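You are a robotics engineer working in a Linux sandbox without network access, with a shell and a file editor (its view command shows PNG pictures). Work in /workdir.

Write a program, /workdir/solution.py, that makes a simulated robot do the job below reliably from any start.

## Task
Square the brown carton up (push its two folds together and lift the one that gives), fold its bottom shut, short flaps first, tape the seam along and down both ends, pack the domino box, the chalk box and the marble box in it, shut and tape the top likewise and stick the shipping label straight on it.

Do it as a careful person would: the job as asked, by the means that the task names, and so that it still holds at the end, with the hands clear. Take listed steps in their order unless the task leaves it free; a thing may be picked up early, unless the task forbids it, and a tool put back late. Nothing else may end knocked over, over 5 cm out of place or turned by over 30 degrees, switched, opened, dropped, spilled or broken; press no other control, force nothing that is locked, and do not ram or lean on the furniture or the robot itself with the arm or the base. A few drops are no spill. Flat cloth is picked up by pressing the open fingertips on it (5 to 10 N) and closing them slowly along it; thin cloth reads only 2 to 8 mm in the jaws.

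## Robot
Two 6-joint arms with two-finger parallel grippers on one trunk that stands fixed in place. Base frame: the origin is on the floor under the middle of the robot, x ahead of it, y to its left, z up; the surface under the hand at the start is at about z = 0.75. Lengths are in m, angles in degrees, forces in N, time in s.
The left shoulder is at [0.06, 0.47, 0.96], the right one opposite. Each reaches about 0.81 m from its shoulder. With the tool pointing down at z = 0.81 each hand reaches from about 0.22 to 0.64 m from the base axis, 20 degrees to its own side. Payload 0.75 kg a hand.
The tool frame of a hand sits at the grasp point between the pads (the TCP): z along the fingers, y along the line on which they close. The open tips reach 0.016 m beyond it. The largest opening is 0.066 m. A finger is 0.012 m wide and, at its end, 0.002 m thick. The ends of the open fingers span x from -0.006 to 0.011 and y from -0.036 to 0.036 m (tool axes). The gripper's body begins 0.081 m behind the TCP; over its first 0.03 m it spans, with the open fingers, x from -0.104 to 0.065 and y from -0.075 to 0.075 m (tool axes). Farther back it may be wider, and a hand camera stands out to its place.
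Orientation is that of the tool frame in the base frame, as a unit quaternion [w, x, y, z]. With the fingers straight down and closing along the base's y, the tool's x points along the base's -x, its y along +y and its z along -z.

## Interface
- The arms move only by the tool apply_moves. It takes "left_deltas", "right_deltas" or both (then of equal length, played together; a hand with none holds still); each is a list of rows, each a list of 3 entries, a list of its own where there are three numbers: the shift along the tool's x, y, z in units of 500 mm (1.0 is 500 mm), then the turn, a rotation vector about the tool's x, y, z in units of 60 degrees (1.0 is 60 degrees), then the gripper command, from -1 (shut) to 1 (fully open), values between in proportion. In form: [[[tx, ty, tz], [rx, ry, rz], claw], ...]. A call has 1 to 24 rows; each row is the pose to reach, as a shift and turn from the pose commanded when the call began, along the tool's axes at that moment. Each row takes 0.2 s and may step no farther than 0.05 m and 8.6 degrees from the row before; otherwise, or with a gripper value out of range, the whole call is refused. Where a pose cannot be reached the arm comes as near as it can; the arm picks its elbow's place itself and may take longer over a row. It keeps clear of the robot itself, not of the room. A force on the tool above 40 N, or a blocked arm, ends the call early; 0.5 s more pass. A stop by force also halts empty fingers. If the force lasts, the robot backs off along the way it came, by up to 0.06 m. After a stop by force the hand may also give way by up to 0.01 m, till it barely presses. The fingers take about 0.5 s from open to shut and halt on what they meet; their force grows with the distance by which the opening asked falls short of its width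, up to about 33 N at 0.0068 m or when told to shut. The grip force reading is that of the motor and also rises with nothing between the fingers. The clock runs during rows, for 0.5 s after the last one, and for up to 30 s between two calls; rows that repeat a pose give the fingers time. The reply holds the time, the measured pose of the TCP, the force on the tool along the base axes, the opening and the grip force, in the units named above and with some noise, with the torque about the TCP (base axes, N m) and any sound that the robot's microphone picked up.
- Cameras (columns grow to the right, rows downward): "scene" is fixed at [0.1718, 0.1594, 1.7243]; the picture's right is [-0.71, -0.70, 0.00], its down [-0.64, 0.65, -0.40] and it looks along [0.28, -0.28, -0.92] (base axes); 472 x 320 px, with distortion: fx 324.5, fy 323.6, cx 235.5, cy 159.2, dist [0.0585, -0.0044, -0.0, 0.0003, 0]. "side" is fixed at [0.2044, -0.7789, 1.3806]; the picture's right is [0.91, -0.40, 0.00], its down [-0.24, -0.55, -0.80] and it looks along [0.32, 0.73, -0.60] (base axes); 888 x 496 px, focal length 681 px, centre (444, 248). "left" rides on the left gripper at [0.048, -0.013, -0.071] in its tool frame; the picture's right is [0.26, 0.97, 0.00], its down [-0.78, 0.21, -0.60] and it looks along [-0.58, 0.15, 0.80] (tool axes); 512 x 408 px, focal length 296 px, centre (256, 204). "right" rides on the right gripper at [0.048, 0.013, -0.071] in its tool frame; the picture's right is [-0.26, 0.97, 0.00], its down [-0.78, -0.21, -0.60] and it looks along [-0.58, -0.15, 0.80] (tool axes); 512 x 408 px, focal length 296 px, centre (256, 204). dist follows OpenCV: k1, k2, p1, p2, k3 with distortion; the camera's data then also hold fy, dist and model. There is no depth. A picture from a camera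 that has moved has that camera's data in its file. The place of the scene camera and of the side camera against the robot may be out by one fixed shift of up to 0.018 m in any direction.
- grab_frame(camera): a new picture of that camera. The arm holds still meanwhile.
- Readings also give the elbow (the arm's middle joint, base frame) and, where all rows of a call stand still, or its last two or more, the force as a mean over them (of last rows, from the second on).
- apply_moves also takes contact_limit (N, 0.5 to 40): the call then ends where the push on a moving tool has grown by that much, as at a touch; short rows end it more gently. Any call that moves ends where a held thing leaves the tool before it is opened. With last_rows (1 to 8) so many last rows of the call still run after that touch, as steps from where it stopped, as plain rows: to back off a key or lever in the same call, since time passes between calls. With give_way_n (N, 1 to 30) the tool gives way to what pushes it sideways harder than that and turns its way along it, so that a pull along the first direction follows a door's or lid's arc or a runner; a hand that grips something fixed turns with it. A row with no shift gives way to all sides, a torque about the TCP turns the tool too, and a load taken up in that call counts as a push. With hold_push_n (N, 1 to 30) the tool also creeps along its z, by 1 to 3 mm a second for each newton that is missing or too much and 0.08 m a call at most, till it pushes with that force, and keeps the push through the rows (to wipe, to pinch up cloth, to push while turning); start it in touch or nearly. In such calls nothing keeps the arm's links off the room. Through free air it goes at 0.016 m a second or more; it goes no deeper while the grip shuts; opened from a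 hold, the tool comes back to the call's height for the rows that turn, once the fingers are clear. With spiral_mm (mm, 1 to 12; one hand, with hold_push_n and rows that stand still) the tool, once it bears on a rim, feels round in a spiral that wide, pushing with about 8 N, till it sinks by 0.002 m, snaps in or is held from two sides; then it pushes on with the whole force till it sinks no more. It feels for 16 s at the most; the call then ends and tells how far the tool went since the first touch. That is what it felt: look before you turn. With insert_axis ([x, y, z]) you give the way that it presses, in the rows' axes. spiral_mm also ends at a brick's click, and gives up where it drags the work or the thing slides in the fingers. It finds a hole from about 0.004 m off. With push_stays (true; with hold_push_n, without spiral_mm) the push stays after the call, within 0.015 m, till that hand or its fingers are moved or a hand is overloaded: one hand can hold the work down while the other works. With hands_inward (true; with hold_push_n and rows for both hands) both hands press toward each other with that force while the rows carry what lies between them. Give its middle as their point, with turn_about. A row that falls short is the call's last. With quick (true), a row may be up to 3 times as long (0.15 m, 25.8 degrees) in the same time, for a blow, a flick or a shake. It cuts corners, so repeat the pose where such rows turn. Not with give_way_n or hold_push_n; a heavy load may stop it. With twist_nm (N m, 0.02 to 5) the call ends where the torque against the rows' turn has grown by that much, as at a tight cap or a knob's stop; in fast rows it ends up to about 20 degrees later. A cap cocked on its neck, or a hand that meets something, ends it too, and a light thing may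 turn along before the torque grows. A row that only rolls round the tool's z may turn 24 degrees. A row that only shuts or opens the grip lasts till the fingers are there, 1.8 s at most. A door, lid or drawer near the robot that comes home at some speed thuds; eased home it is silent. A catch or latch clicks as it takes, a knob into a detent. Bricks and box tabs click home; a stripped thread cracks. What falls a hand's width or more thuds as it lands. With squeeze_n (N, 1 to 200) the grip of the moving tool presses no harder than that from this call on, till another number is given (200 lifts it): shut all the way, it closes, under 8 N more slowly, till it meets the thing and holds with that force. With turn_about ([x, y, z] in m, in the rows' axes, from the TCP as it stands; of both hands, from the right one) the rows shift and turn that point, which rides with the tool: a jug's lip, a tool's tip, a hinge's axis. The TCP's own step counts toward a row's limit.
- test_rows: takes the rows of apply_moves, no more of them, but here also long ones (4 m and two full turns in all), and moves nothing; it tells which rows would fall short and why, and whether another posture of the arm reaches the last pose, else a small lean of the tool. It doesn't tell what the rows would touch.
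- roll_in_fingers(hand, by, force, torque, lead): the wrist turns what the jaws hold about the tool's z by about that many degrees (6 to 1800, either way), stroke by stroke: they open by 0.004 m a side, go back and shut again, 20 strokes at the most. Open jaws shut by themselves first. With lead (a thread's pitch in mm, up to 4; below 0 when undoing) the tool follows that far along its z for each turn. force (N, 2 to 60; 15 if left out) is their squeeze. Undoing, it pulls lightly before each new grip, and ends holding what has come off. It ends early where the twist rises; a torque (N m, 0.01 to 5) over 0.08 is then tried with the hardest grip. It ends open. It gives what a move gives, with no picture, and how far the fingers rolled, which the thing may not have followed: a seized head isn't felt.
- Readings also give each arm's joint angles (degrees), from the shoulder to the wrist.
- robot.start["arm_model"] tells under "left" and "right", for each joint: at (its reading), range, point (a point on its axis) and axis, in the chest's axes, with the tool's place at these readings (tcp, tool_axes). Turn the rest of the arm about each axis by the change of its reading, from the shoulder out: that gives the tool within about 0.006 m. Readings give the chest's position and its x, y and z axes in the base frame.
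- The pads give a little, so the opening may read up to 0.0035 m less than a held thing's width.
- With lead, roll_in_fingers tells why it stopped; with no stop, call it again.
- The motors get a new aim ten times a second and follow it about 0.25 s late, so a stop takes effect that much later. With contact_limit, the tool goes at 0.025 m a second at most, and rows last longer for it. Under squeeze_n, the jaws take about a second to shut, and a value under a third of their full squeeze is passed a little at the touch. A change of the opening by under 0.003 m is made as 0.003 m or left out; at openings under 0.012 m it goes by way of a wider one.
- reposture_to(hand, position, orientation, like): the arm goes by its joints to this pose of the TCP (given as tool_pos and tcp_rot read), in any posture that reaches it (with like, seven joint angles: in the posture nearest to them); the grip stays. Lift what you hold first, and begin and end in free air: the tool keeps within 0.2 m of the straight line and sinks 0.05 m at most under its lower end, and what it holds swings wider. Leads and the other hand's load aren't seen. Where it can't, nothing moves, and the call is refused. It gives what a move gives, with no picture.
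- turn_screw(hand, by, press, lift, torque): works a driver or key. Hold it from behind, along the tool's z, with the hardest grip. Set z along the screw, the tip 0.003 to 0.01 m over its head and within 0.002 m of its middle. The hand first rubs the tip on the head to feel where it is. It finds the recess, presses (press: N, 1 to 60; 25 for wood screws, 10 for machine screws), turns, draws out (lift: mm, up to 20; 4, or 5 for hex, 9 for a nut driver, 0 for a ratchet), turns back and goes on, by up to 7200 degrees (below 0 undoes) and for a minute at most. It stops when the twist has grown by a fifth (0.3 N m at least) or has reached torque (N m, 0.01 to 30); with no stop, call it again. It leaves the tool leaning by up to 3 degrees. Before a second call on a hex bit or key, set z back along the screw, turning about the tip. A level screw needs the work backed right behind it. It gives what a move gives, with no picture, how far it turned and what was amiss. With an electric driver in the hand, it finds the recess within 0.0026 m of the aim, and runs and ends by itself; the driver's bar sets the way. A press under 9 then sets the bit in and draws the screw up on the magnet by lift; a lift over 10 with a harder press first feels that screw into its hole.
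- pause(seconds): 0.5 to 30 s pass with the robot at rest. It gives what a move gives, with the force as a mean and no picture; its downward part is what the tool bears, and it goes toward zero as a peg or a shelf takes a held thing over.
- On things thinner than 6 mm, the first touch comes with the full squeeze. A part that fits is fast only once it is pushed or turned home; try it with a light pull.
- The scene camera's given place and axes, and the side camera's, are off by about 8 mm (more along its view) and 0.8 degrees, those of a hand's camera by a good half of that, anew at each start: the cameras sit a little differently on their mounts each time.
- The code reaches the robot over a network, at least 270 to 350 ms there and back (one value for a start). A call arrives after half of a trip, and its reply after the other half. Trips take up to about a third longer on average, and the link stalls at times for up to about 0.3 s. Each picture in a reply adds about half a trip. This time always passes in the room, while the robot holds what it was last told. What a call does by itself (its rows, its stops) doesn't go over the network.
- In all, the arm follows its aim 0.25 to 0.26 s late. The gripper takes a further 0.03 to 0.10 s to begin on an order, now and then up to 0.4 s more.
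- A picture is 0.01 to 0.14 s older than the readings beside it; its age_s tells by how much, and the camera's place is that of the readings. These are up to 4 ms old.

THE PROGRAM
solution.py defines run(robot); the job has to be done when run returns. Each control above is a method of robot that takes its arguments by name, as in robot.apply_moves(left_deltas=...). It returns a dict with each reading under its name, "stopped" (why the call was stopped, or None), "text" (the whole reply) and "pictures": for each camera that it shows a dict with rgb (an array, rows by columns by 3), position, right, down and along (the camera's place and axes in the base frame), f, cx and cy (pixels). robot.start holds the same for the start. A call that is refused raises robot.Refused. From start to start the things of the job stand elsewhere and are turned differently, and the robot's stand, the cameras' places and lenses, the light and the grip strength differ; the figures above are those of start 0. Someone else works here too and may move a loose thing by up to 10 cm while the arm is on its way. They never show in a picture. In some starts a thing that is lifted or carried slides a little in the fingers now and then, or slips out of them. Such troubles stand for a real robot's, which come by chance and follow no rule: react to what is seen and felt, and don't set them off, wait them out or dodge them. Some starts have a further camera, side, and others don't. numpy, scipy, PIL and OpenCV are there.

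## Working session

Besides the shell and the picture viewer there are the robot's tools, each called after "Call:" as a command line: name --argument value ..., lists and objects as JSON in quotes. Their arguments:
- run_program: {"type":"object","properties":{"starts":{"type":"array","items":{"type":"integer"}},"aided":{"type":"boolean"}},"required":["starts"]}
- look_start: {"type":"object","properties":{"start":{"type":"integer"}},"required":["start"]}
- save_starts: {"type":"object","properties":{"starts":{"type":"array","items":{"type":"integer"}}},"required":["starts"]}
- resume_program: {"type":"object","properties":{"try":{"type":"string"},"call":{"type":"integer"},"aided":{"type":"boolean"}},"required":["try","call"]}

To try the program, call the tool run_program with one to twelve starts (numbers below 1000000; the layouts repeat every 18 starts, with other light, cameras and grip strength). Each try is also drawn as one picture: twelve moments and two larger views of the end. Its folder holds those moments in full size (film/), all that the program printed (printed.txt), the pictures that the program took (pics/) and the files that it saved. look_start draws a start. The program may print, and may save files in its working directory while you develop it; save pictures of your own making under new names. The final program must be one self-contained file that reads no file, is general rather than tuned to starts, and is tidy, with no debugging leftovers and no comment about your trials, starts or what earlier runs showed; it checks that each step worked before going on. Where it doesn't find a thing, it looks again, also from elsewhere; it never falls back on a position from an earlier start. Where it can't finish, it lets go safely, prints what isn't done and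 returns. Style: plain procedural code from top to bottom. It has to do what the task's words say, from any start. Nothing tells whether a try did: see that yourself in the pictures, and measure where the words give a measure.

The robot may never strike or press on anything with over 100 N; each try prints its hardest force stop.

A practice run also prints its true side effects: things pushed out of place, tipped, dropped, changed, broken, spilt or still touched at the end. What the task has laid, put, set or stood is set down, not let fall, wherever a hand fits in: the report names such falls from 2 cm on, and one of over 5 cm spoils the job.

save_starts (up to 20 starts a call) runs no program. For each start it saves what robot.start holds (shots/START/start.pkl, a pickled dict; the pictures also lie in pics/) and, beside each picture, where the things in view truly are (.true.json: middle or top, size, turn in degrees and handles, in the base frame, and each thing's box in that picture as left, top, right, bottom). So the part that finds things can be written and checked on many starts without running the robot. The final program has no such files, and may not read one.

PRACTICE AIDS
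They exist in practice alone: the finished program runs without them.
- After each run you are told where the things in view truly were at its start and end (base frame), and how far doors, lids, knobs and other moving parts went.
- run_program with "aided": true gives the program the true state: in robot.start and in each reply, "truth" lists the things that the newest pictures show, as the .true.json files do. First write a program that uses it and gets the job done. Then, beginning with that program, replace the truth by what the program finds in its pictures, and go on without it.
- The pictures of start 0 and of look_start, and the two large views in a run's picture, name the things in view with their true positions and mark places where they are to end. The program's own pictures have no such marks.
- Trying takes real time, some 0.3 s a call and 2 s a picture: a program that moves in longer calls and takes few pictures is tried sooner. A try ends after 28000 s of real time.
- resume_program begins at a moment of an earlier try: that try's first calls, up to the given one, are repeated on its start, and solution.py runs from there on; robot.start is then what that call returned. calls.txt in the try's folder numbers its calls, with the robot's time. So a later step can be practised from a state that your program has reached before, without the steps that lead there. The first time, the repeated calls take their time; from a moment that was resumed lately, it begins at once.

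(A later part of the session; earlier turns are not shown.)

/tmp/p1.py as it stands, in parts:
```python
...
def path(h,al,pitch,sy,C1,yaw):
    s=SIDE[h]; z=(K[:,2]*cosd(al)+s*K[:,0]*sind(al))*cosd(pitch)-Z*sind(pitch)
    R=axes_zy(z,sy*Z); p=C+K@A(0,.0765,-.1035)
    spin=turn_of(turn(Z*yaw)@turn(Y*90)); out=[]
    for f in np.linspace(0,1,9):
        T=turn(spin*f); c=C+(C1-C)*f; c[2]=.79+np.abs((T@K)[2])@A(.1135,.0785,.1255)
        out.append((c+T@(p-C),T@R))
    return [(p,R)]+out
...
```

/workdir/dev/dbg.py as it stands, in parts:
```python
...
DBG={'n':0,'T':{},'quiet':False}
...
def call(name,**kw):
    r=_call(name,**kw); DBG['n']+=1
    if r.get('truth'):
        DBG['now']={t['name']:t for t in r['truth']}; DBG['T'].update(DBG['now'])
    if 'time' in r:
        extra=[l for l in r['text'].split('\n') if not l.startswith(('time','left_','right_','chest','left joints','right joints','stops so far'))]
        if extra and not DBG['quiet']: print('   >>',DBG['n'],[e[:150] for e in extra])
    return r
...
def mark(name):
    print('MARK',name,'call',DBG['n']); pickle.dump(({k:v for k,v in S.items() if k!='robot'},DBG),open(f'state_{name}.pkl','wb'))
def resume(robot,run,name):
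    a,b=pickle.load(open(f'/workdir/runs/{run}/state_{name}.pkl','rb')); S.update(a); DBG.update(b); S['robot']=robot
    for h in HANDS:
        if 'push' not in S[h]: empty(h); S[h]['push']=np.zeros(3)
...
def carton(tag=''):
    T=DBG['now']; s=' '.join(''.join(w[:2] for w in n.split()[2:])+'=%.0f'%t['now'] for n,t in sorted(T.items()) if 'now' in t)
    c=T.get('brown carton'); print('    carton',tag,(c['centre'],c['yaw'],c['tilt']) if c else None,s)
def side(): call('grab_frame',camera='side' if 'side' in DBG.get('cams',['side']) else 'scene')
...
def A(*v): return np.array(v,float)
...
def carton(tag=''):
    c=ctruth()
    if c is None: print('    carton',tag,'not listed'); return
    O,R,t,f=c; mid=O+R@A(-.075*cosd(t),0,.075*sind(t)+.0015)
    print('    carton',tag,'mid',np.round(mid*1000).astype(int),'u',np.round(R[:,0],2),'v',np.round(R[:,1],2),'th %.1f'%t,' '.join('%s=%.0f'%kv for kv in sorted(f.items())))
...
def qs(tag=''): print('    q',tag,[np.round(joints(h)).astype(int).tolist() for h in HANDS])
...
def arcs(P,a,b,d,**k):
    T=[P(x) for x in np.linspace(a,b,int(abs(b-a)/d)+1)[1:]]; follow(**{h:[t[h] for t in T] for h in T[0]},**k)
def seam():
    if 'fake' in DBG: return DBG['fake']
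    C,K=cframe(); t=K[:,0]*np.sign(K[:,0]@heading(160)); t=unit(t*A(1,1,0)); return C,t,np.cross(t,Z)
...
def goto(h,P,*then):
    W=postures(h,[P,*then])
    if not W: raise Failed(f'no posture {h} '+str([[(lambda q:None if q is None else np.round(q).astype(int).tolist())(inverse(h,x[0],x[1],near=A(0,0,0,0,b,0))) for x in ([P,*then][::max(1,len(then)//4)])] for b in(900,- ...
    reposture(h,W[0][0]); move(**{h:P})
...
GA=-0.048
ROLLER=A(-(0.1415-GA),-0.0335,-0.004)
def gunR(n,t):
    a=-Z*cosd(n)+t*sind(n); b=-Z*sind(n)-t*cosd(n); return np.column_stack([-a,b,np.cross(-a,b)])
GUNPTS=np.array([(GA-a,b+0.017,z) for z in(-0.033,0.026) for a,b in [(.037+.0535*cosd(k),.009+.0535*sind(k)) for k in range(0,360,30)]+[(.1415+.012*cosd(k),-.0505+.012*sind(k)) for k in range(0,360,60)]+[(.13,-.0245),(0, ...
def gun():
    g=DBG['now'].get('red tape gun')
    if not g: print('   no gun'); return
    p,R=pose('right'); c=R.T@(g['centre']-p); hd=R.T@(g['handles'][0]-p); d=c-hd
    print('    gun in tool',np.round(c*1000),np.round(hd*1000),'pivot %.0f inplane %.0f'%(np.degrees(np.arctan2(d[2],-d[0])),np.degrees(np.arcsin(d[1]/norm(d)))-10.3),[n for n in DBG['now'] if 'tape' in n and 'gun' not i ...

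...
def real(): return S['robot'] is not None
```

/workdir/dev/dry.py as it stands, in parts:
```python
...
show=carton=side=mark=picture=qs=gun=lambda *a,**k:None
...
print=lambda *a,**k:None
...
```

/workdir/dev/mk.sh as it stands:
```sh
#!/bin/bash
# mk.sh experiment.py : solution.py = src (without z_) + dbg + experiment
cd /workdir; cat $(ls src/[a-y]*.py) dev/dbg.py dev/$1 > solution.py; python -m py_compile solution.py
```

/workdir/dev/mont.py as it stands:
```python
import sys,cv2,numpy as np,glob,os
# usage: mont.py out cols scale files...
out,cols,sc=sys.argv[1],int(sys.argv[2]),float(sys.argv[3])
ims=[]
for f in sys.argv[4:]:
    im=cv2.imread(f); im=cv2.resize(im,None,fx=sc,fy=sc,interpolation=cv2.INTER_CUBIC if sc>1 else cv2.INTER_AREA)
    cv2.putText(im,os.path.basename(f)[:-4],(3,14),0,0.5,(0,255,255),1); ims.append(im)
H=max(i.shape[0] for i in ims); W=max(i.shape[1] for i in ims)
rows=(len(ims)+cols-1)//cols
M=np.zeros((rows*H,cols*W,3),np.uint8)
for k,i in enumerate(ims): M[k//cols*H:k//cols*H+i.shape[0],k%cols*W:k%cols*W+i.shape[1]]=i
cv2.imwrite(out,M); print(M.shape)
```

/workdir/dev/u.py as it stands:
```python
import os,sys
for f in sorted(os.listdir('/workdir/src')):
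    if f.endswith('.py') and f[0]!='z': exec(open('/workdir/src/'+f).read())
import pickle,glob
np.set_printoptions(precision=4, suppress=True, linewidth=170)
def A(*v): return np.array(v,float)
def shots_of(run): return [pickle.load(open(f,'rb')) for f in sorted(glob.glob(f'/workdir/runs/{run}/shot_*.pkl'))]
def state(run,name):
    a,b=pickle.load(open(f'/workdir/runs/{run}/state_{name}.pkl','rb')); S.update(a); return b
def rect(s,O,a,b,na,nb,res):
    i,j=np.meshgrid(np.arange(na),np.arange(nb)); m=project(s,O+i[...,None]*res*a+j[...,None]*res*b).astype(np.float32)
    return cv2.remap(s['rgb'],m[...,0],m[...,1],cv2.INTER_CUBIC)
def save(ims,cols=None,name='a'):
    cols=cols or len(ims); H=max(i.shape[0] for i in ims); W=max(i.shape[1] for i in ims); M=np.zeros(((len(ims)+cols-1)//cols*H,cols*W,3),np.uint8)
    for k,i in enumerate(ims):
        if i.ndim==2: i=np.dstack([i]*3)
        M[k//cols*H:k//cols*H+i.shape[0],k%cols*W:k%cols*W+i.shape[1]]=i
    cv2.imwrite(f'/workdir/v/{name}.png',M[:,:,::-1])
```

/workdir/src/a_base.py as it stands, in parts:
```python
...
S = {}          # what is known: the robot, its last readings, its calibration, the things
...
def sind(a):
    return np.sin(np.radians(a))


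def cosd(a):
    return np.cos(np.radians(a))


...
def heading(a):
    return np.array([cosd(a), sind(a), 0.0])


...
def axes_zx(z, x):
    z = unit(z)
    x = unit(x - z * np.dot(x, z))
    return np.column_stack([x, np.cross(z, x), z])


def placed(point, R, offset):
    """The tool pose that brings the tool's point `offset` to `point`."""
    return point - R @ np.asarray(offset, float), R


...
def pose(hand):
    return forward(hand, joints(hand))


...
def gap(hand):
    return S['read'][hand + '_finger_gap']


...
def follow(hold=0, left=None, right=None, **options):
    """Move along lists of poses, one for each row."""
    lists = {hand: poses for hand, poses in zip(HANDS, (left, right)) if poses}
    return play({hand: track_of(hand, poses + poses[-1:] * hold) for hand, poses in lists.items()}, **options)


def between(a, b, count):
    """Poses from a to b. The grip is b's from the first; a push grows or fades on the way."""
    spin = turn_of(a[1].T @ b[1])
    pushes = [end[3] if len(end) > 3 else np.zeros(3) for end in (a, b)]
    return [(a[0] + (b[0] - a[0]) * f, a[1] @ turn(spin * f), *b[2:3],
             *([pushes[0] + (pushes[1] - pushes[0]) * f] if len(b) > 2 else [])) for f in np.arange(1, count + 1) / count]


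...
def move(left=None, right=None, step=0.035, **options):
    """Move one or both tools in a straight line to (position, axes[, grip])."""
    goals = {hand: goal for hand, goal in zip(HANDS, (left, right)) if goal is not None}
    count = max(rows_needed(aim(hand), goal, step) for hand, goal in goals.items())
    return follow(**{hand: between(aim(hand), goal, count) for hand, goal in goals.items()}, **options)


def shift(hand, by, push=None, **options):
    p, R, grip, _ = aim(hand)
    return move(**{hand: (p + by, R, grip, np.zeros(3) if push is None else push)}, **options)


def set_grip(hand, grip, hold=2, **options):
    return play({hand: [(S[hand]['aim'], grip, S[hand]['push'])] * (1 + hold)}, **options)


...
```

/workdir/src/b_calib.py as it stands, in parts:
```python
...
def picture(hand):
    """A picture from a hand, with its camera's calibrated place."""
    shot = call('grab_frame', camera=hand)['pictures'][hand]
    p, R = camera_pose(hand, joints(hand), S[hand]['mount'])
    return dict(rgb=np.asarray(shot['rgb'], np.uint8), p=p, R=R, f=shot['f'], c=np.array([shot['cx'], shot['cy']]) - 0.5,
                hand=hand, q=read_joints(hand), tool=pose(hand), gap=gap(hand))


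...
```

```bash
cd /workdir && cat src/c_room.py && cat dev/e24.py
```

```text
# ---------------------------------------------------------------- room to move

def block(centre, size, R=np.eye(3)):
    return np.array(centre, float), R, np.array(size, float) / 2


def outline(low, high, spacing=0.022):
    """Points along the edges of a box."""
    lines = [np.linspace(a, b, int(abs(b - a) / spacing) + 2) for a, b in zip(low, high)]
    grid = np.stack(np.meshgrid(*lines, indexing='ij'), -1).reshape(-1, 3)
    return grid[((grid == np.array(low)) | (grid == np.array(high))).sum(1) >= 2]


TRUNK = {'trunk plate': block([-0.07, 0, 0.80], [0.5, 1.4, 0.06]), 'trunk pole': block([0, 0, 1.3], [0.07, 0.07, 1.0])}
HOUSING = np.vstack([outline([-0.017, -0.075, -0.097], [0.017, 0.075, -0.078]),
                     outline([0.02, -0.03, -0.092], [0.068, 0.03, -0.068]),
                     outline([-0.104, -0.026, -0.14], [-0.035, 0.026, -0.09]),
                     outline([-0.035, -0.028, -0.24], [0.028, 0.028, -0.1], 0.035)])
FINGER = np.array([[x, y, z] for z, xs, ys in ((0.016, (-0.003, 0.008), (0.002,)), (-0.003, (-0.01, 0.013), (0, 0.01)),
                                                 (-0.022, (-0.018, 0.019), (0, 0.018)), (-0.04, (-0.025, 0.025), (0.005, 0.025)),
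                                                 (-0.06, (-0.025, 0.025), (0.005, 0.03))) for x in xs for y in ys])


def gripper_points(width):
    finger = FINGER + [0, width / 2, 0]
    return np.vstack([finger, finger * [1, -1, 1], HOUSING])


def body(hand, q, grip, load=None):
    """Points on a hand, its forearm and what it holds, with a radius for each."""
    elbow, wrist, p, R = links(hand, q)
    points = gripper_points((grip + 1) * 0.033)
    points = p + (points if load is None else np.vstack([points, load])) @ R.T
    return np.vstack([points, np.linspace(wrist, elbow, 9)]), np.r_[np.zeros(len(points)), np.full(9, 0.045)]


def distances(points, box):
    """Signed distances of points from a box."""
    d = np.abs((points - box[0]) @ box[1]) - box[2]
    return np.linalg.norm(np.maximum(d, 0), axis=-1) + np.minimum(d.max(-1), 0)


def clearances(solid, boxes):
    return {name: float((distances(solid[0], box) - solid[1]).min()) for name, box in boxes.items()}


def apart(a, b):
    return float((cdist(a[0], b[0]) - a[1][:, None] - b[1]).min())


def joint_way(hand, poses, first):
    """Joint angles along the poses, beginning in the posture nearest to `first`; None where there is no such way."""
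    way, q = [], first
    for target in poses:
        q = inverse(hand, target[0], target[1], near=q, margin=4)
        if q is None or (way and np.abs(q - way[-1]).max() > 110):
            return None
        way.append(q)
    return np.array(way)


def ease(way):
    """Degrees that a way keeps from the joints' ends and from a straight wrist or elbow."""
    return float(min((way - LIMITS[:, 0]).min(), (LIMITS[:, 1] - way).min(), np.abs(way[:, 4]).min() - 12,
                     way[:, 2].min() - 25))


def postures(hand, poses):
    """The ways along the poses with the wrist bent either way, the easier one first."""
    ways = [joint_way(hand, poses, np.array([0, 0, 0, 0, bend, 0])) for bend in (900, -900)]
    return sorted((way for way in ways if way is not None and abs(np.sign(way[:, 4]).sum()) == len(way)), key=ease, reverse=True)
def run(robot):
    resume(robot,'036_start1','stand'); C,t,w=seam()
    RR=axes_zx(w*sind(40)-Z*cosd(40)-t*0.1,t); s=-np.sign(RR[2,1])
    def right(phi,g=0.066):
        return (*placed(on_flap(C-t*0.112+Z*0.047,-t,phi,0.055,0.002+0.009*max(0,cosd(phi)))+w*(0.052+0.008*ramp(phi,30,70)),RR,(0.0025,s*(g/2+0.001),TIP)),claw(g))
    RL=axes_zx(-t*cosd(46)-Z*sind(46),-Z)
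    def left(phi):
        return (*placed(on_flap(C+t*0.112+Z*0.047,t,phi,0.055-0.011*ramp(phi,30,90),0.002)+w*(0.046-0.046*ramp(phi,65,97)),RL,(0.007,0,TIP)),-1.0)
    RA=axes_zx(turn(-Z*35)@(-t*cosd(50)-Z*sind(50)),-Z); sa=-np.sign(RA[:,1]@w)
    def flapA(phi,r=0.06): return (*placed(on_flap(C+w*0.0765+Z*0.0505,w,phi,r,0.002)+t*0.085,RA,(0.007,sa*0.035,TIP)),1.0)
    goto('right',raised(right(-15),Z*0.04-t*0.01),right(90)); goto('left',raised(left(-15),Z*0.05+t*0.02),left(90),flapA(40),flapA(90))
    P=lambda phi: dict(left=left(phi),right=right(phi))
    move(**P(-15),step=0.02); show('ready'); qs(); side()
    arcs(P,-15,50,5,hold=1); show('50'); carton()
    if abs(ctruth()[2]-90)>5: return
    arcs(P,50,97,4,hold=1); show('97'); carton(); side()
    follow(right=[right(97,g) for g in np.linspace(0.066,0.014,9)],hold=2); show('closed'); carton(); side(); mark('trapped')
    if max(ctruth()[3].get('fbo',30),0)<20: return
    shift('left',-RL[:,2]*0.08+Z*0.02); carton()
    move(left=raised(flapA(25),Z*0.05+t*0.06))
    move(left=raised(flapA(25),Z*0.02+w*0.01))
    move(left=flapA(40),step=0.008,hold=1); show('takeover'); carton(); qs(); side()
    p,R=aim('right'); move(right=(p-R[:,2]*0.09,R,claw(0.02)),step=0.015); carton()
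    arcs(lambda phi: dict(left=flapA(phi)),40,92,5,hold=1); show('A'); carton(); side(); mark('A')
    RB=axes_zx(w*cosd(50)-Z*sind(50),t)
    def flapB(phi): return (*placed(on_flap(C-w*0.0765+Z*0.0505,-w,phi,0.055,0.003)-t*0.05,RB,(0.002,0,TIP)),-1.0)
    move(right=raised(flapB(-20),Z*0.07))
    move(right=flapB(-15),step=0.02)
    arcs(lambda phi: dict(right=flapB(phi)),-15,93,5,hold=1); show('B'); carton(); side()
    shift('left',-w*0.043,step=0.005,hold=1); shift('left',-Z*0.003,hold=1); show('over'); carton()
    shift('right',Z*0.1-w*0.08); carton(); side(); qs(); mark('shut')
    G=A(0.358,-0.389,0.785); a=heading(10); b=np.cross(Z,a); DBG['load']=None
    P=G+a*GA-b*0.017-Z*0.004; R=axes_zx(-Z,-a)
    R1=gunR(-55,t); N=ROLLER+A(0,0,0.029); N0=P+R@N; path=[placed(N0+Z*0.012*np.sqrt(1-Rk[2,2]**2),Rk,N) for _,Rk in between((P,R),(P,R1),18)]
    over=placed(C-t*0.15+Z*0.11,gunR(5,t),ROLLER)
    goto('right',(P+Z*0.15,R,1.0),*path,*between(path[-1],over,5)); move(right=(P,R),step=0.02); set_grip('right',-1,hold=4); gun(); DBG['load']=GUNPTS
    follow(right=path); gun()
    shift('right',Z*0.22)
    move(right=over); show('over'); gun(); side(); mark('gun')
```

```bash
cd /workdir && ls runs/044_start1/pics
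```

```text
131_side.json
131_side.png
143_side.json
143_side.png
145_side.json
145_side.png
```

View /workdir/runs/044_start1/film.png

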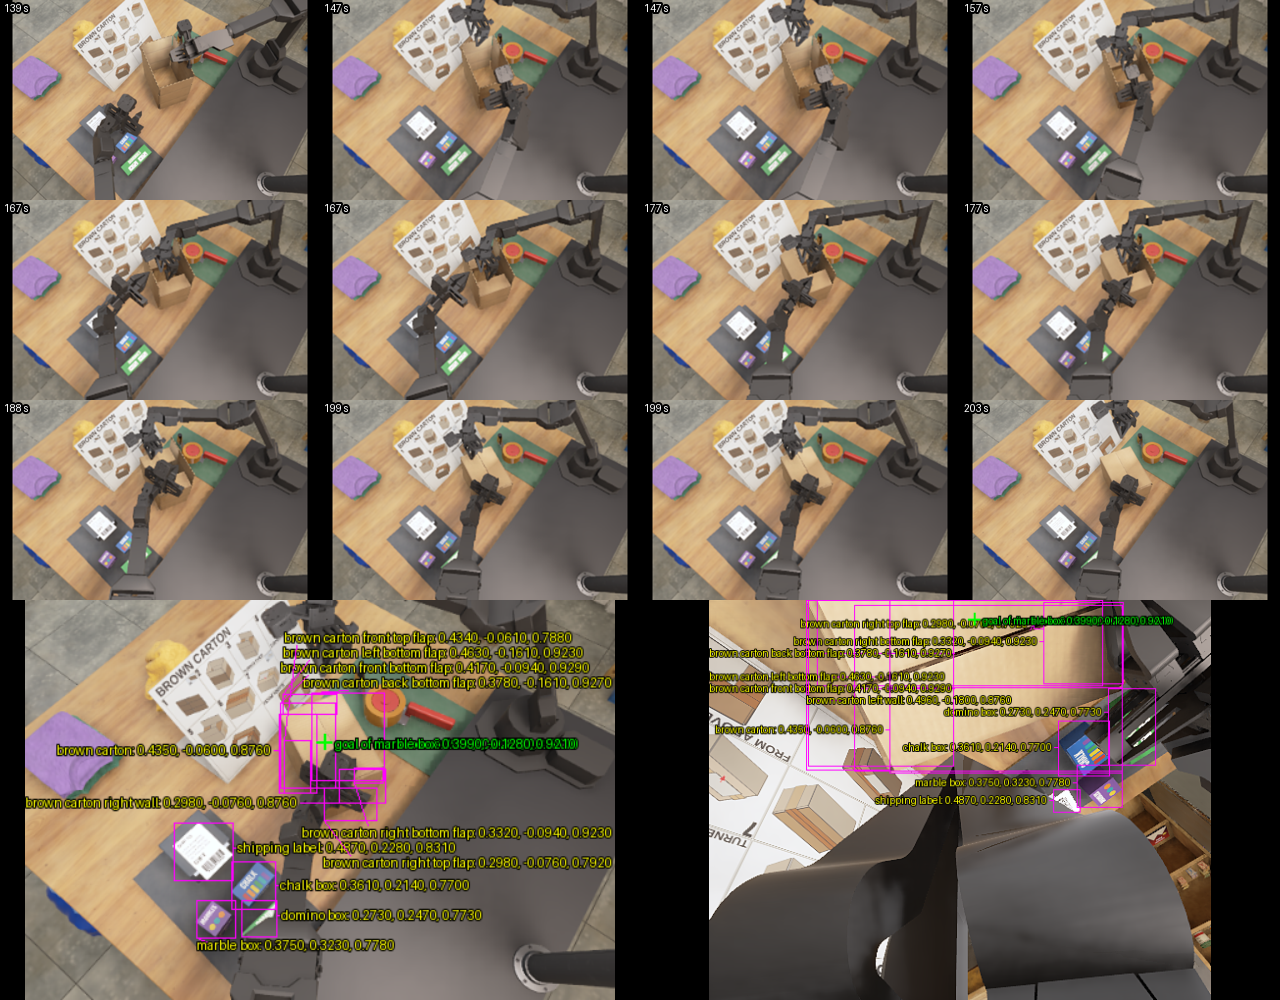

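View /workdir/runs/044_start1/pics/145_side.png

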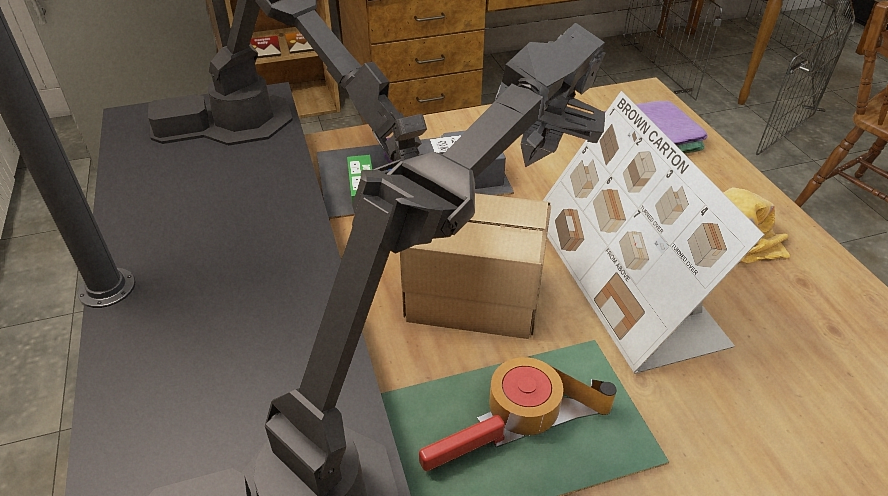

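```bash
cd /workdir && ls -t v | head -60; cat dev/e8.py; cat dev/dry.py
```

```text
m.png
m1.png
a.png
sheet.png
all_side_12.png
all_side_6.png
all_side_0.png
all_scene_9.png
all_scene_0.png
s0_side.png
s0_left.png
s0_right.png
s0_scene.png
def gun():
    g=DBG['now'].get('red tape gun')
    if not g: print('   no gun'); return
    p,R=pose('right'); c=R.T@(g['centre']-p); hd=R.T@(g['handles'][0]-p); d=c-hd
    print('    gun',g['centre'],g['tilt'],'in tool',np.round(c*1000),np.round(hd*1000),'pivot %.0f inplane %.0f'%(np.degrees(np.arctan2(d[2],-d[0])),np.degrees(np.arcsin(d[1]/norm(d)))-10.3),'grip',S['read']['right_grasp_force'],[n for n in DBG['now'] if 'tape' in n and 'gun' not in n])
GA=-0.048
ROLLER=A(-(0.1415-GA),-0.0335,-0.004)
def gunR(n,t):
    a=-Z*cosd(n)+t*sind(n); b=-Z*sind(n)-t*cosd(n); return np.column_stack([-a,b,np.cross(-a,b)])
def tq(): print('    torque',S['read']['right_torque'])
def run(robot):
    resume(robot,'011_start7','over')
    R=gunR(-35,-X); Q=A(0.55,-0.22,0.761+0.012); tq()
    move(right=placed(Q-Z*0.018,R,ROLLER),step=0.01,hold=5); show('press','r'); gun(); tq()
    shift('right',-X*0.04,step=0.005); show('pull','r'); gun(); tq()
    shift('right',-X*0.05,step=0.01); show('pull','r'); gun(); tq()
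    shift('right',Z*0.05,step=0.01); show('lift','r'); gun(); tq(); picture('left'); call('grab_frame',camera='scene'); carton()
    R=gunR(-5,-X); Q=A(0.52,-0.17,0.761+0.012)
    move(right=placed(Q+Z*0.03,R,ROLLER)); show('over','r'); tq()
    move(right=placed(Q-Z*0.008,R,ROLLER),step=0.01,hold=5); show('press','r'); gun(); tq()
    shift('right',-X*0.09,step=0.01); show('pull','r'); gun(); tq()
    shift('right',Z*0.04,step=0.01); show('lift','r'); gun(); tq(); picture('left'); call('grab_frame',camera='scene'); carton()
# dry.py eN.py : runs an experiment on a kinematic mock; prints reach failures and smallest clearances per call
import sys,os,traceback,builtins
exec(open('/workdir/dev/u.py').read())
os.makedirs('/tmp/dry',exist_ok=True); os.chdir('/tmp/dry')
exec(open('/workdir/dev/dbg.py').read()); exec(open('/workdir/dev/'+sys.argv[1]).read())
def yawR(a): return turn(Z*a)
def room1():
    n=turn(Y*30)
    return dict(TRUNK,table=block([.6,0,.70],[.86,2,.1]),stand=block(A(.59,-.167,.75)+n@A(.003,0,.15),[.006,.425,.3],n),
        feeder=block([.513,.226,.793],[.12,.118,.076],yawR(-95)),domino=block([.273,.247,.773],[.14,.05,.034],yawR(-98)),
        chalk=block([.361,.214,.77],[.09,.054,.028],yawR(-91)),marble=block([.375,.323,.778],[.055,.055,.045]),**({} if S['right']['load'] is not None else dict(gun=block([.37,-.41,.788],[.31,.125,.064],yawR(10)))))
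def line():
    f=[x for x in traceback.extract_stack() if x.name=='run']; return f[-1].lineno if f else 0
def play(tracks,**o):
    worst={}; q5=99; lim=99
    for k in range(max(map(len,tracks.values()))):
        for h,tr in tracks.items(): S[h]['aim'],S[h]['grip'],S[h]['push']=tr[min(k,len(tr)-1)]
        B={h:body(h,S[h]['aim'],S[h]['grip'],S[h]['load']) for h in HANDS}
        for h in tracks:
            q=S[h]['aim']; q5=min(q5,abs(q[4])); lim=min(lim,(q-LIMITS[:,0]).min(),(LIMITS[:,1]-q).min())
            for n,d in clearances(B[h],room1()).items(): worst[h[0]+':'+n]=min(worst.get(h[0]+':'+n,9),d)
        worst['arms']=min(worst.get('arms',9),apart(*B.values()))
    bad=' '.join('%s=%.0f'%(k,v*1000) for k,v in worst.items() if v<0.025)+(' q5=%.0f'%q5 if q5<20 else '')+(' lim=%.0f'%lim if lim<8 else '')
    if bad.strip() or '-v' in sys.argv: builtins.print('line',line(),bad,[np.round(S[h]['aim']).astype(int).tolist() for h in tracks])
    return True
def reposture(h,q):
    if q is None: raise Failed('reposture unreachable')
    S[h]['aim']=q
def call(n,**k): return S['read']
def joints(h): return S[h]['aim']
show=carton=side=mark=picture=qs=gun=lambda *a,**k:None
def expect(C,t): DBG['fake']=(C,t,np.cross(t,Z))
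print=lambda *a,**k:None
try: run(None); builtins.print('ok')
except Failed as e: builtins.print('FAILED line',[x.lineno for x in traceback.extract_tb(e.__traceback__) if x.name=='run'],e)
```

```bash
cd /workdir && cat > dev/e31.py <<'EOF'
def run(robot):
    resume(robot,'044_start1','B'); C,t,w=seam()
    G=A(0.358,-0.389,0.785); a=heading(10); b=np.cross(Z,a)
    P=G+a*GA-b*0.017-Z*0.004; R=axes_zx(-Z,-a)
    R1=gunR(-55,t); N=ROLLER+A(0,0,0.029); N0=P+R@N; path=[placed(N0+Z*0.012*np.sqrt(1-Rk[2,2]**2),Rk,N) for _,Rk in between((P,R),(P,R1),18)]
    over=placed(C-t*0.15+Z*0.11,gunR(5,t),ROLLER)
    shift('right',Z*0.05)
    goto('right',(P+Z*0.15+a*0.07,R,1.0),*path,*between(path[-1],over,5)); picture('right')
    move(right=(P+Z*0.1,R)); move(right=(P,R),step=0.02); set_grip('right',-1,hold=4); gun()
    S['right'].update(load=GUNPTS,point=ROLLER)
    follow(right=path); gun()
    S['right'].update(weight=(Z*4.5,A(-0.075,0.015,-0.004)))
    shift('right',Z*0.22); show('up','r')
    move(right=over); show('over'); gun(); side(); qs(); picture('left'); picture('right'); mark('gun')
EOF
python3 dev/dry.py e31.py -v && dev/mk.sh e31.py
```

```text
line 7  [[29, 37, 24, 20, 118, -24]]
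line 8  [[12, 0, 116, 0, 64, 2]]
line 9  [[12, -7, 135, 0, 52, 2]]
line 9 r:table=15 r:gun=-29 [[12, 11, 140, 0, 29, 2]]
line 9 r:table=15 r:gun=-28 [[12, 11, 140, 0, 29, 2]]
line 11 r:table=5 [[-20, 27, 144, 98, 89, -46]]
line 13  [[-20, -17, 135, 94, 83, 7]]
line 14  [[10, 15, 87, 99, 53, 80]]
ok
```

Call:
resume_program --try "044_start1" --call 111 --aided true

```text
start 1: the program ran to its end; ended at 225 s after 13 calls; force stops 0; side effects: parcel back bottom is still touched; parcel gun is still touched; parcel front bottom is still touched; picture: runs/045_start1/film.png
truly, at the start (base frame, m): domino box middle [0.273, 0.247, 0.773], turned -98.0 degrees; brown carton inside top [0.317, -0.008, 0.828], turned -90.0 degrees; chalk box middle [0.361, 0.214, 0.77], turned -91.0 degrees; marble box middle [0.375, 0.323, 0.778], turned -87.0 degrees; shipping label middle [0.487, 0.228, 0.831], turned -95.0 degrees; brown carton left wall middle [0.362, 0.027, 0.758], turned to 2.0 degrees (shut 90.0, open 0.0); brown carton front bottom flap middle [0.273, -0.009, 0.752], turned to 0.0 degrees (shut 90.0, open 0.0); brown carton left bottom flap middle [0.277, 0.027, 0.758], turned to 0.0 degrees (shut 90.0, open 0.0); brown carton back wall middle [0.363, -0.158, 0.761], turned to 178.0 degrees (shut 90.0, open 0.0); brown carton front top flap middle [0.451, -0.008, 0.752], turned to 0.0 degrees (shut 90.0, open 0.0); brown carton left top flap middle [0.447, 0.028, 0.758], turned to 0.0 degrees (shut 90.0, open 0.0); brown carton back bottom flap middle [0.274, -0.158, 0.761], turned to 0.0 degrees (shut 90.0, open 0.0); brown carton back top flap middle [0.452, -0.157, 0.761], turned to 0.0 degrees (shut 90.0, open 0.0); black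 packing board middle [0.391, 0.272, 0.753], turned -95.0 degrees; brown carton right wall middle [0.363, -0.193, 0.754], turned to 2.0 degrees (shut 90.0, open 0.0); brown carton right bottom flap middle [0.278, -0.194, 0.754], turned to -0.0 degrees (shut 90.0, open 0.0)
truly, at the end (base frame, m): brown carton middle [0.435, -0.06, 0.876], turned 152.0 degrees; domino box middle [0.273, 0.247, 0.773], turned -98.0 degrees; brown carton inside top [0.399, -0.128, 0.921], turned 152.0 degrees; chalk box middle [0.361, 0.214, 0.77], turned -91.0 degrees; marble box middle [0.375, 0.323, 0.778], turned -87.0 degrees; shipping label middle [0.487, 0.228, 0.831], turned -95.0 degrees; brown carton right bottom flap middle [0.332, -0.094, 0.923], turned to 90.0 degrees (shut 90.0, open 0.0); red tape gun middle [0.586, -0.213, 1.136], turned 140.0 degrees; brown carton right wall middle [0.298, -0.076, 0.876], turned to 88.6 degrees (shut 90.0, open 0.0); brown carton back bottom flap middle [0.378, -0.161, 0.927], turned to 90.3 degrees (shut 90.0, open 0.0); brown carton front bottom flap middle [0.417, -0.094, 0.929], turned to 87.1 degrees (shut 90.0, open 0.0); brown carton back wall middle [0.36, -0.195, 0.876], turned to 91.4 degrees (shut 90.0, open 0.0); brown carton left bottom flap middle [0.463, -0.161, 0.923], turned to 90.0 degrees (shut 90.0, open 0.0); brown carton right top flap middle [0.298, -0.076, 0.792], turned to -0.0 degrees (shut 90.0, open 0.0); brown carton back top flap middle [0.36, -0.195, 0.788], turned to 0.0 degrees (shut 90.0, open 0.0); brown carton front top flap middle [0.434, -0.061, 0.788], turned to 1.5 degrees (shut 90.0, open 0.0)
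truly, parts that move: brown carton left wall turns from 90 (shut) to 0 (open) degrees: 2 at the start, 2 to 90.1 on the way, 88.6 at the end; brown carton front bottom flap turns from 90 (shut) to 0 (open) degrees: 0 at the start, 0 to 87.6 on the way, 87.1 at the end; brown carton left bottom flap turns from 90 (shut) to 0 (open) degrees: 0 at the start, 0 to 100.7 on the way, 90 at the end; brown carton back wall turns from 90 (shut) to 0 (open) degrees: 178 at the start, 89.9 to 178 on the way, 91.4 at the end; brown carton front top flap turns from 90 (shut) to 0 (open) degrees: 0 at the start, -0.9 to 3.7 on the way, 1.5 at the end; brown carton left top flap turns from 90 (shut) to 0 (open) degrees: 0 at the start, 0 to 0 on the way, 0 at the end; brown carton back bottom flap turns from 90 (shut) to 0 (open) degrees: 0 at the start, -0.6 to 90.3 on the way, 90.3 at the end; brown carton back top flap turns from 90 (shut) to 0 (open) degrees: 0 at the start, -0.2 to 2.3 on the way, 0 at the end
    gun in tool [-46.  20.  -3.] [48.  5. -4.] pivot 0 inplane -1 []
    gun in tool [-37.  19.   7.] [56.  2.  5.] pivot 1 inplane 0 []
120 up r [ 376 -375 1121] err [ 2.3 -1.4 -3.3] [-0.1 -0.4 -0.5] F [0.2, -1.5, -9.1] gap 0.0217 
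121 over l [ 320 -108  940] err [-0.5  2.8 -6.4] [0.5 0.1 0.1] F [-0.4, -1.5, 12.1] gap 0.0 
121 over r [ 575 -217 1173] err [-0.9  0.1  1.3] [-0.  -0.3  0.2] F [-7.9, -2.1, -6.2] gap 0.0217 
    gun in tool [-38.  10.   6.] [56. -8.  5.] pivot 1 inplane 0 []
    q  [[58, 33, 92, 116, 28, -129], [10, 15, 87, 99, 53, 80]]
MARK gun call 124
```

```bash
cd /workdir && ls runs/045_start1/pics && python3 dev/mont.py v/m.png 2 1 runs/045_start1/pics/*right.png runs/045_start1/pics/*left.png runs/045_start1/pics/*side.png
```

```text
147_side.json
147_side.png
151_right.json
151_right.png
160_side.json
160_side.png
161_left.json
161_left.png
162_right.json
162_right.png
(1488, 1776, 3)
```

View /workdir/v/m.png

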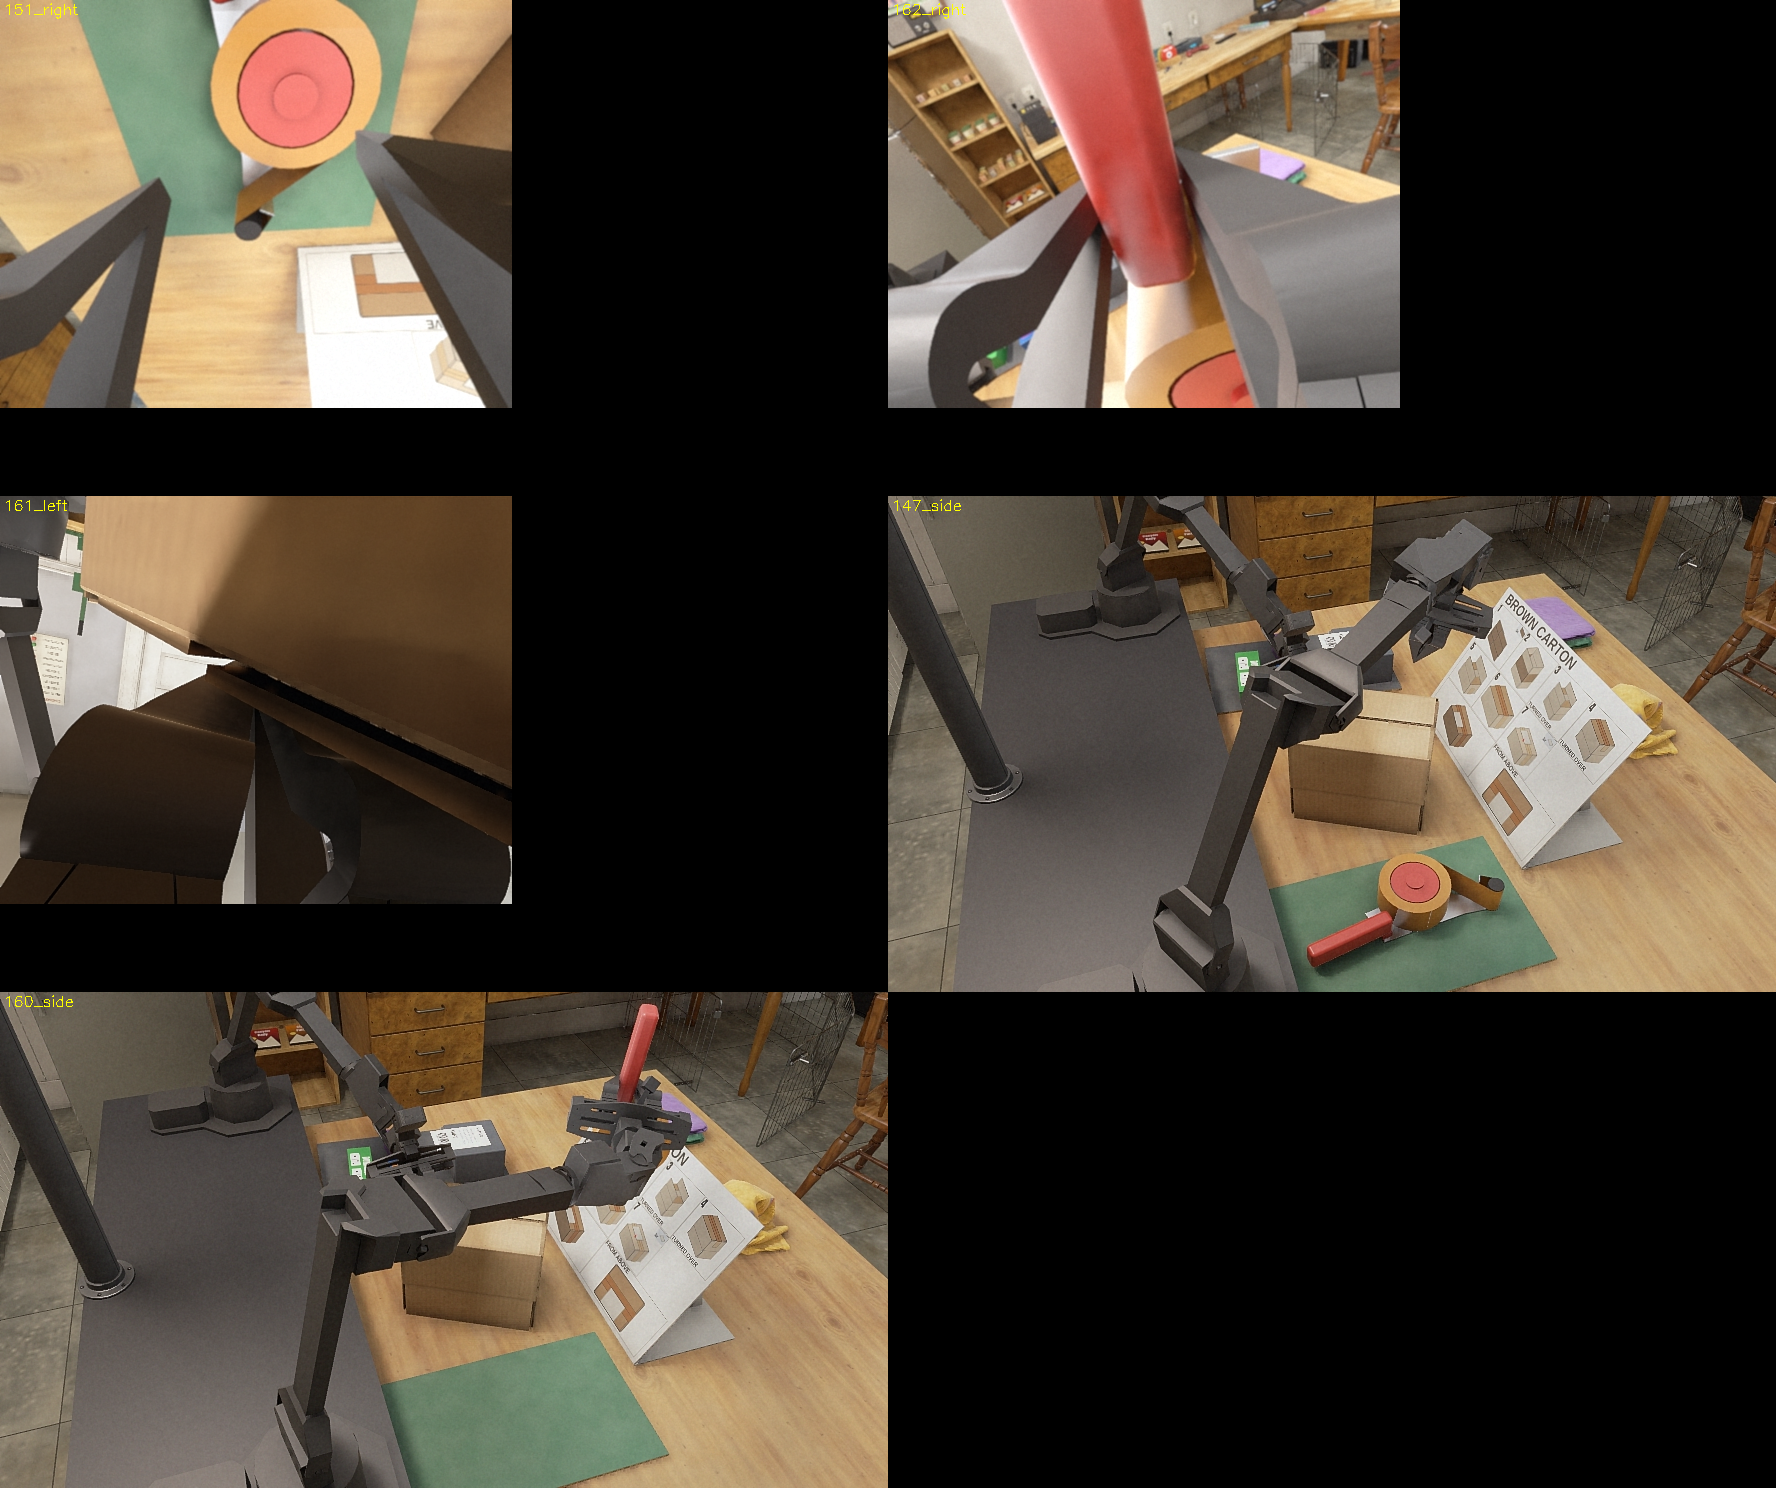

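```bash
cd /workdir && cat >> dev/dbg.py <<'EOF'
def roller_true():
    g=DBG['now'].get('red tape gun')
    if not g: return None
    p,R=pose('right'); return ROLLER+R.T@(g['centre']-p)-A(-.048,.017,-.004)
def where(tag=''):
    r=roller_true(); C,t,w=seam(); p,R=pose('right')
    if r is None: print(tag,'no gun listed'); return
    d=p+R@r-C; print(DBG['n'],tag,'roller u,w,z',np.round(A(d@t,d@w,d[2])*1000),'n %.0f'%np.degrees(np.arcsin(-R[:,0]@t)),'F',S['read']['right_wrist_force'],'T',S['read']['right_torque'],'gap',gap('right'),[n for n in DBG['now'] if 'tape' in n and 'gun' not in n])
def scene(): call('grab_frame',camera='scene')
EOF
cat > dev/e32.py <<'EOF'
def run(robot):
    resume(robot,'045_start1','gun'); C,t,w=seam()
    RO=roller_true() if real() else ROLLER; S['right']['point']=RO
    def at(u,z,n,F=0*Z): return (*placed(C+t*u+Z*z,gunR(n,t),RO),-1.0,F)
    U,H=0.1135+0.012,0.0525+0.012
    move(right=at(-U-0.012,0.0,14),step=0.02,hold=1); where('near')
    move(right=at(-U,0.0,14,t*4),step=0.003,hold=3); where('press'); carton()
    move(right=at(-U,H-0.012,8,t*3),step=0.008); where('up'); carton(); scene()
    arcs(lambda a: dict(right=at(-U+0.012-0.012*cosd(a),H-0.012+0.012*sind(a),8-a*0.2,t*3*cosd(a)-Z*6*sind(a))),0,90,15); where('corner')
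    move(right=at(-0.04,H,-30,-Z*8),step=0.01); where('top'); carton(); scene(); side()
    move(right=at(0.0,H,-30,-Z*8),step=0.01); where('mid'); carton(); scene(); side(); picture('right'); mark('mid')
    print(list(DBG['now']))
EOF
sed -i 's/^show=carton=/where=scene=show=carton=/' dev/dry.py; python3 dev/dry.py e32.py -v && dev/mk.sh e32.py
```

```text
line 6  [[9, 26, 95, 111, 59, 68]]
line 7  [[10, 24, 97, 112, 59, 66]]
line 8  [[11, 17, 97, 108, 55, 69]]
line 9  [[19, 6, 107, 112, 49, 48]]
line 10  [[39, -7, 125, 138, 36, 6]]
line 11 arms=25 [[47, -9, 128, 150, 32, -4]]
ok
```

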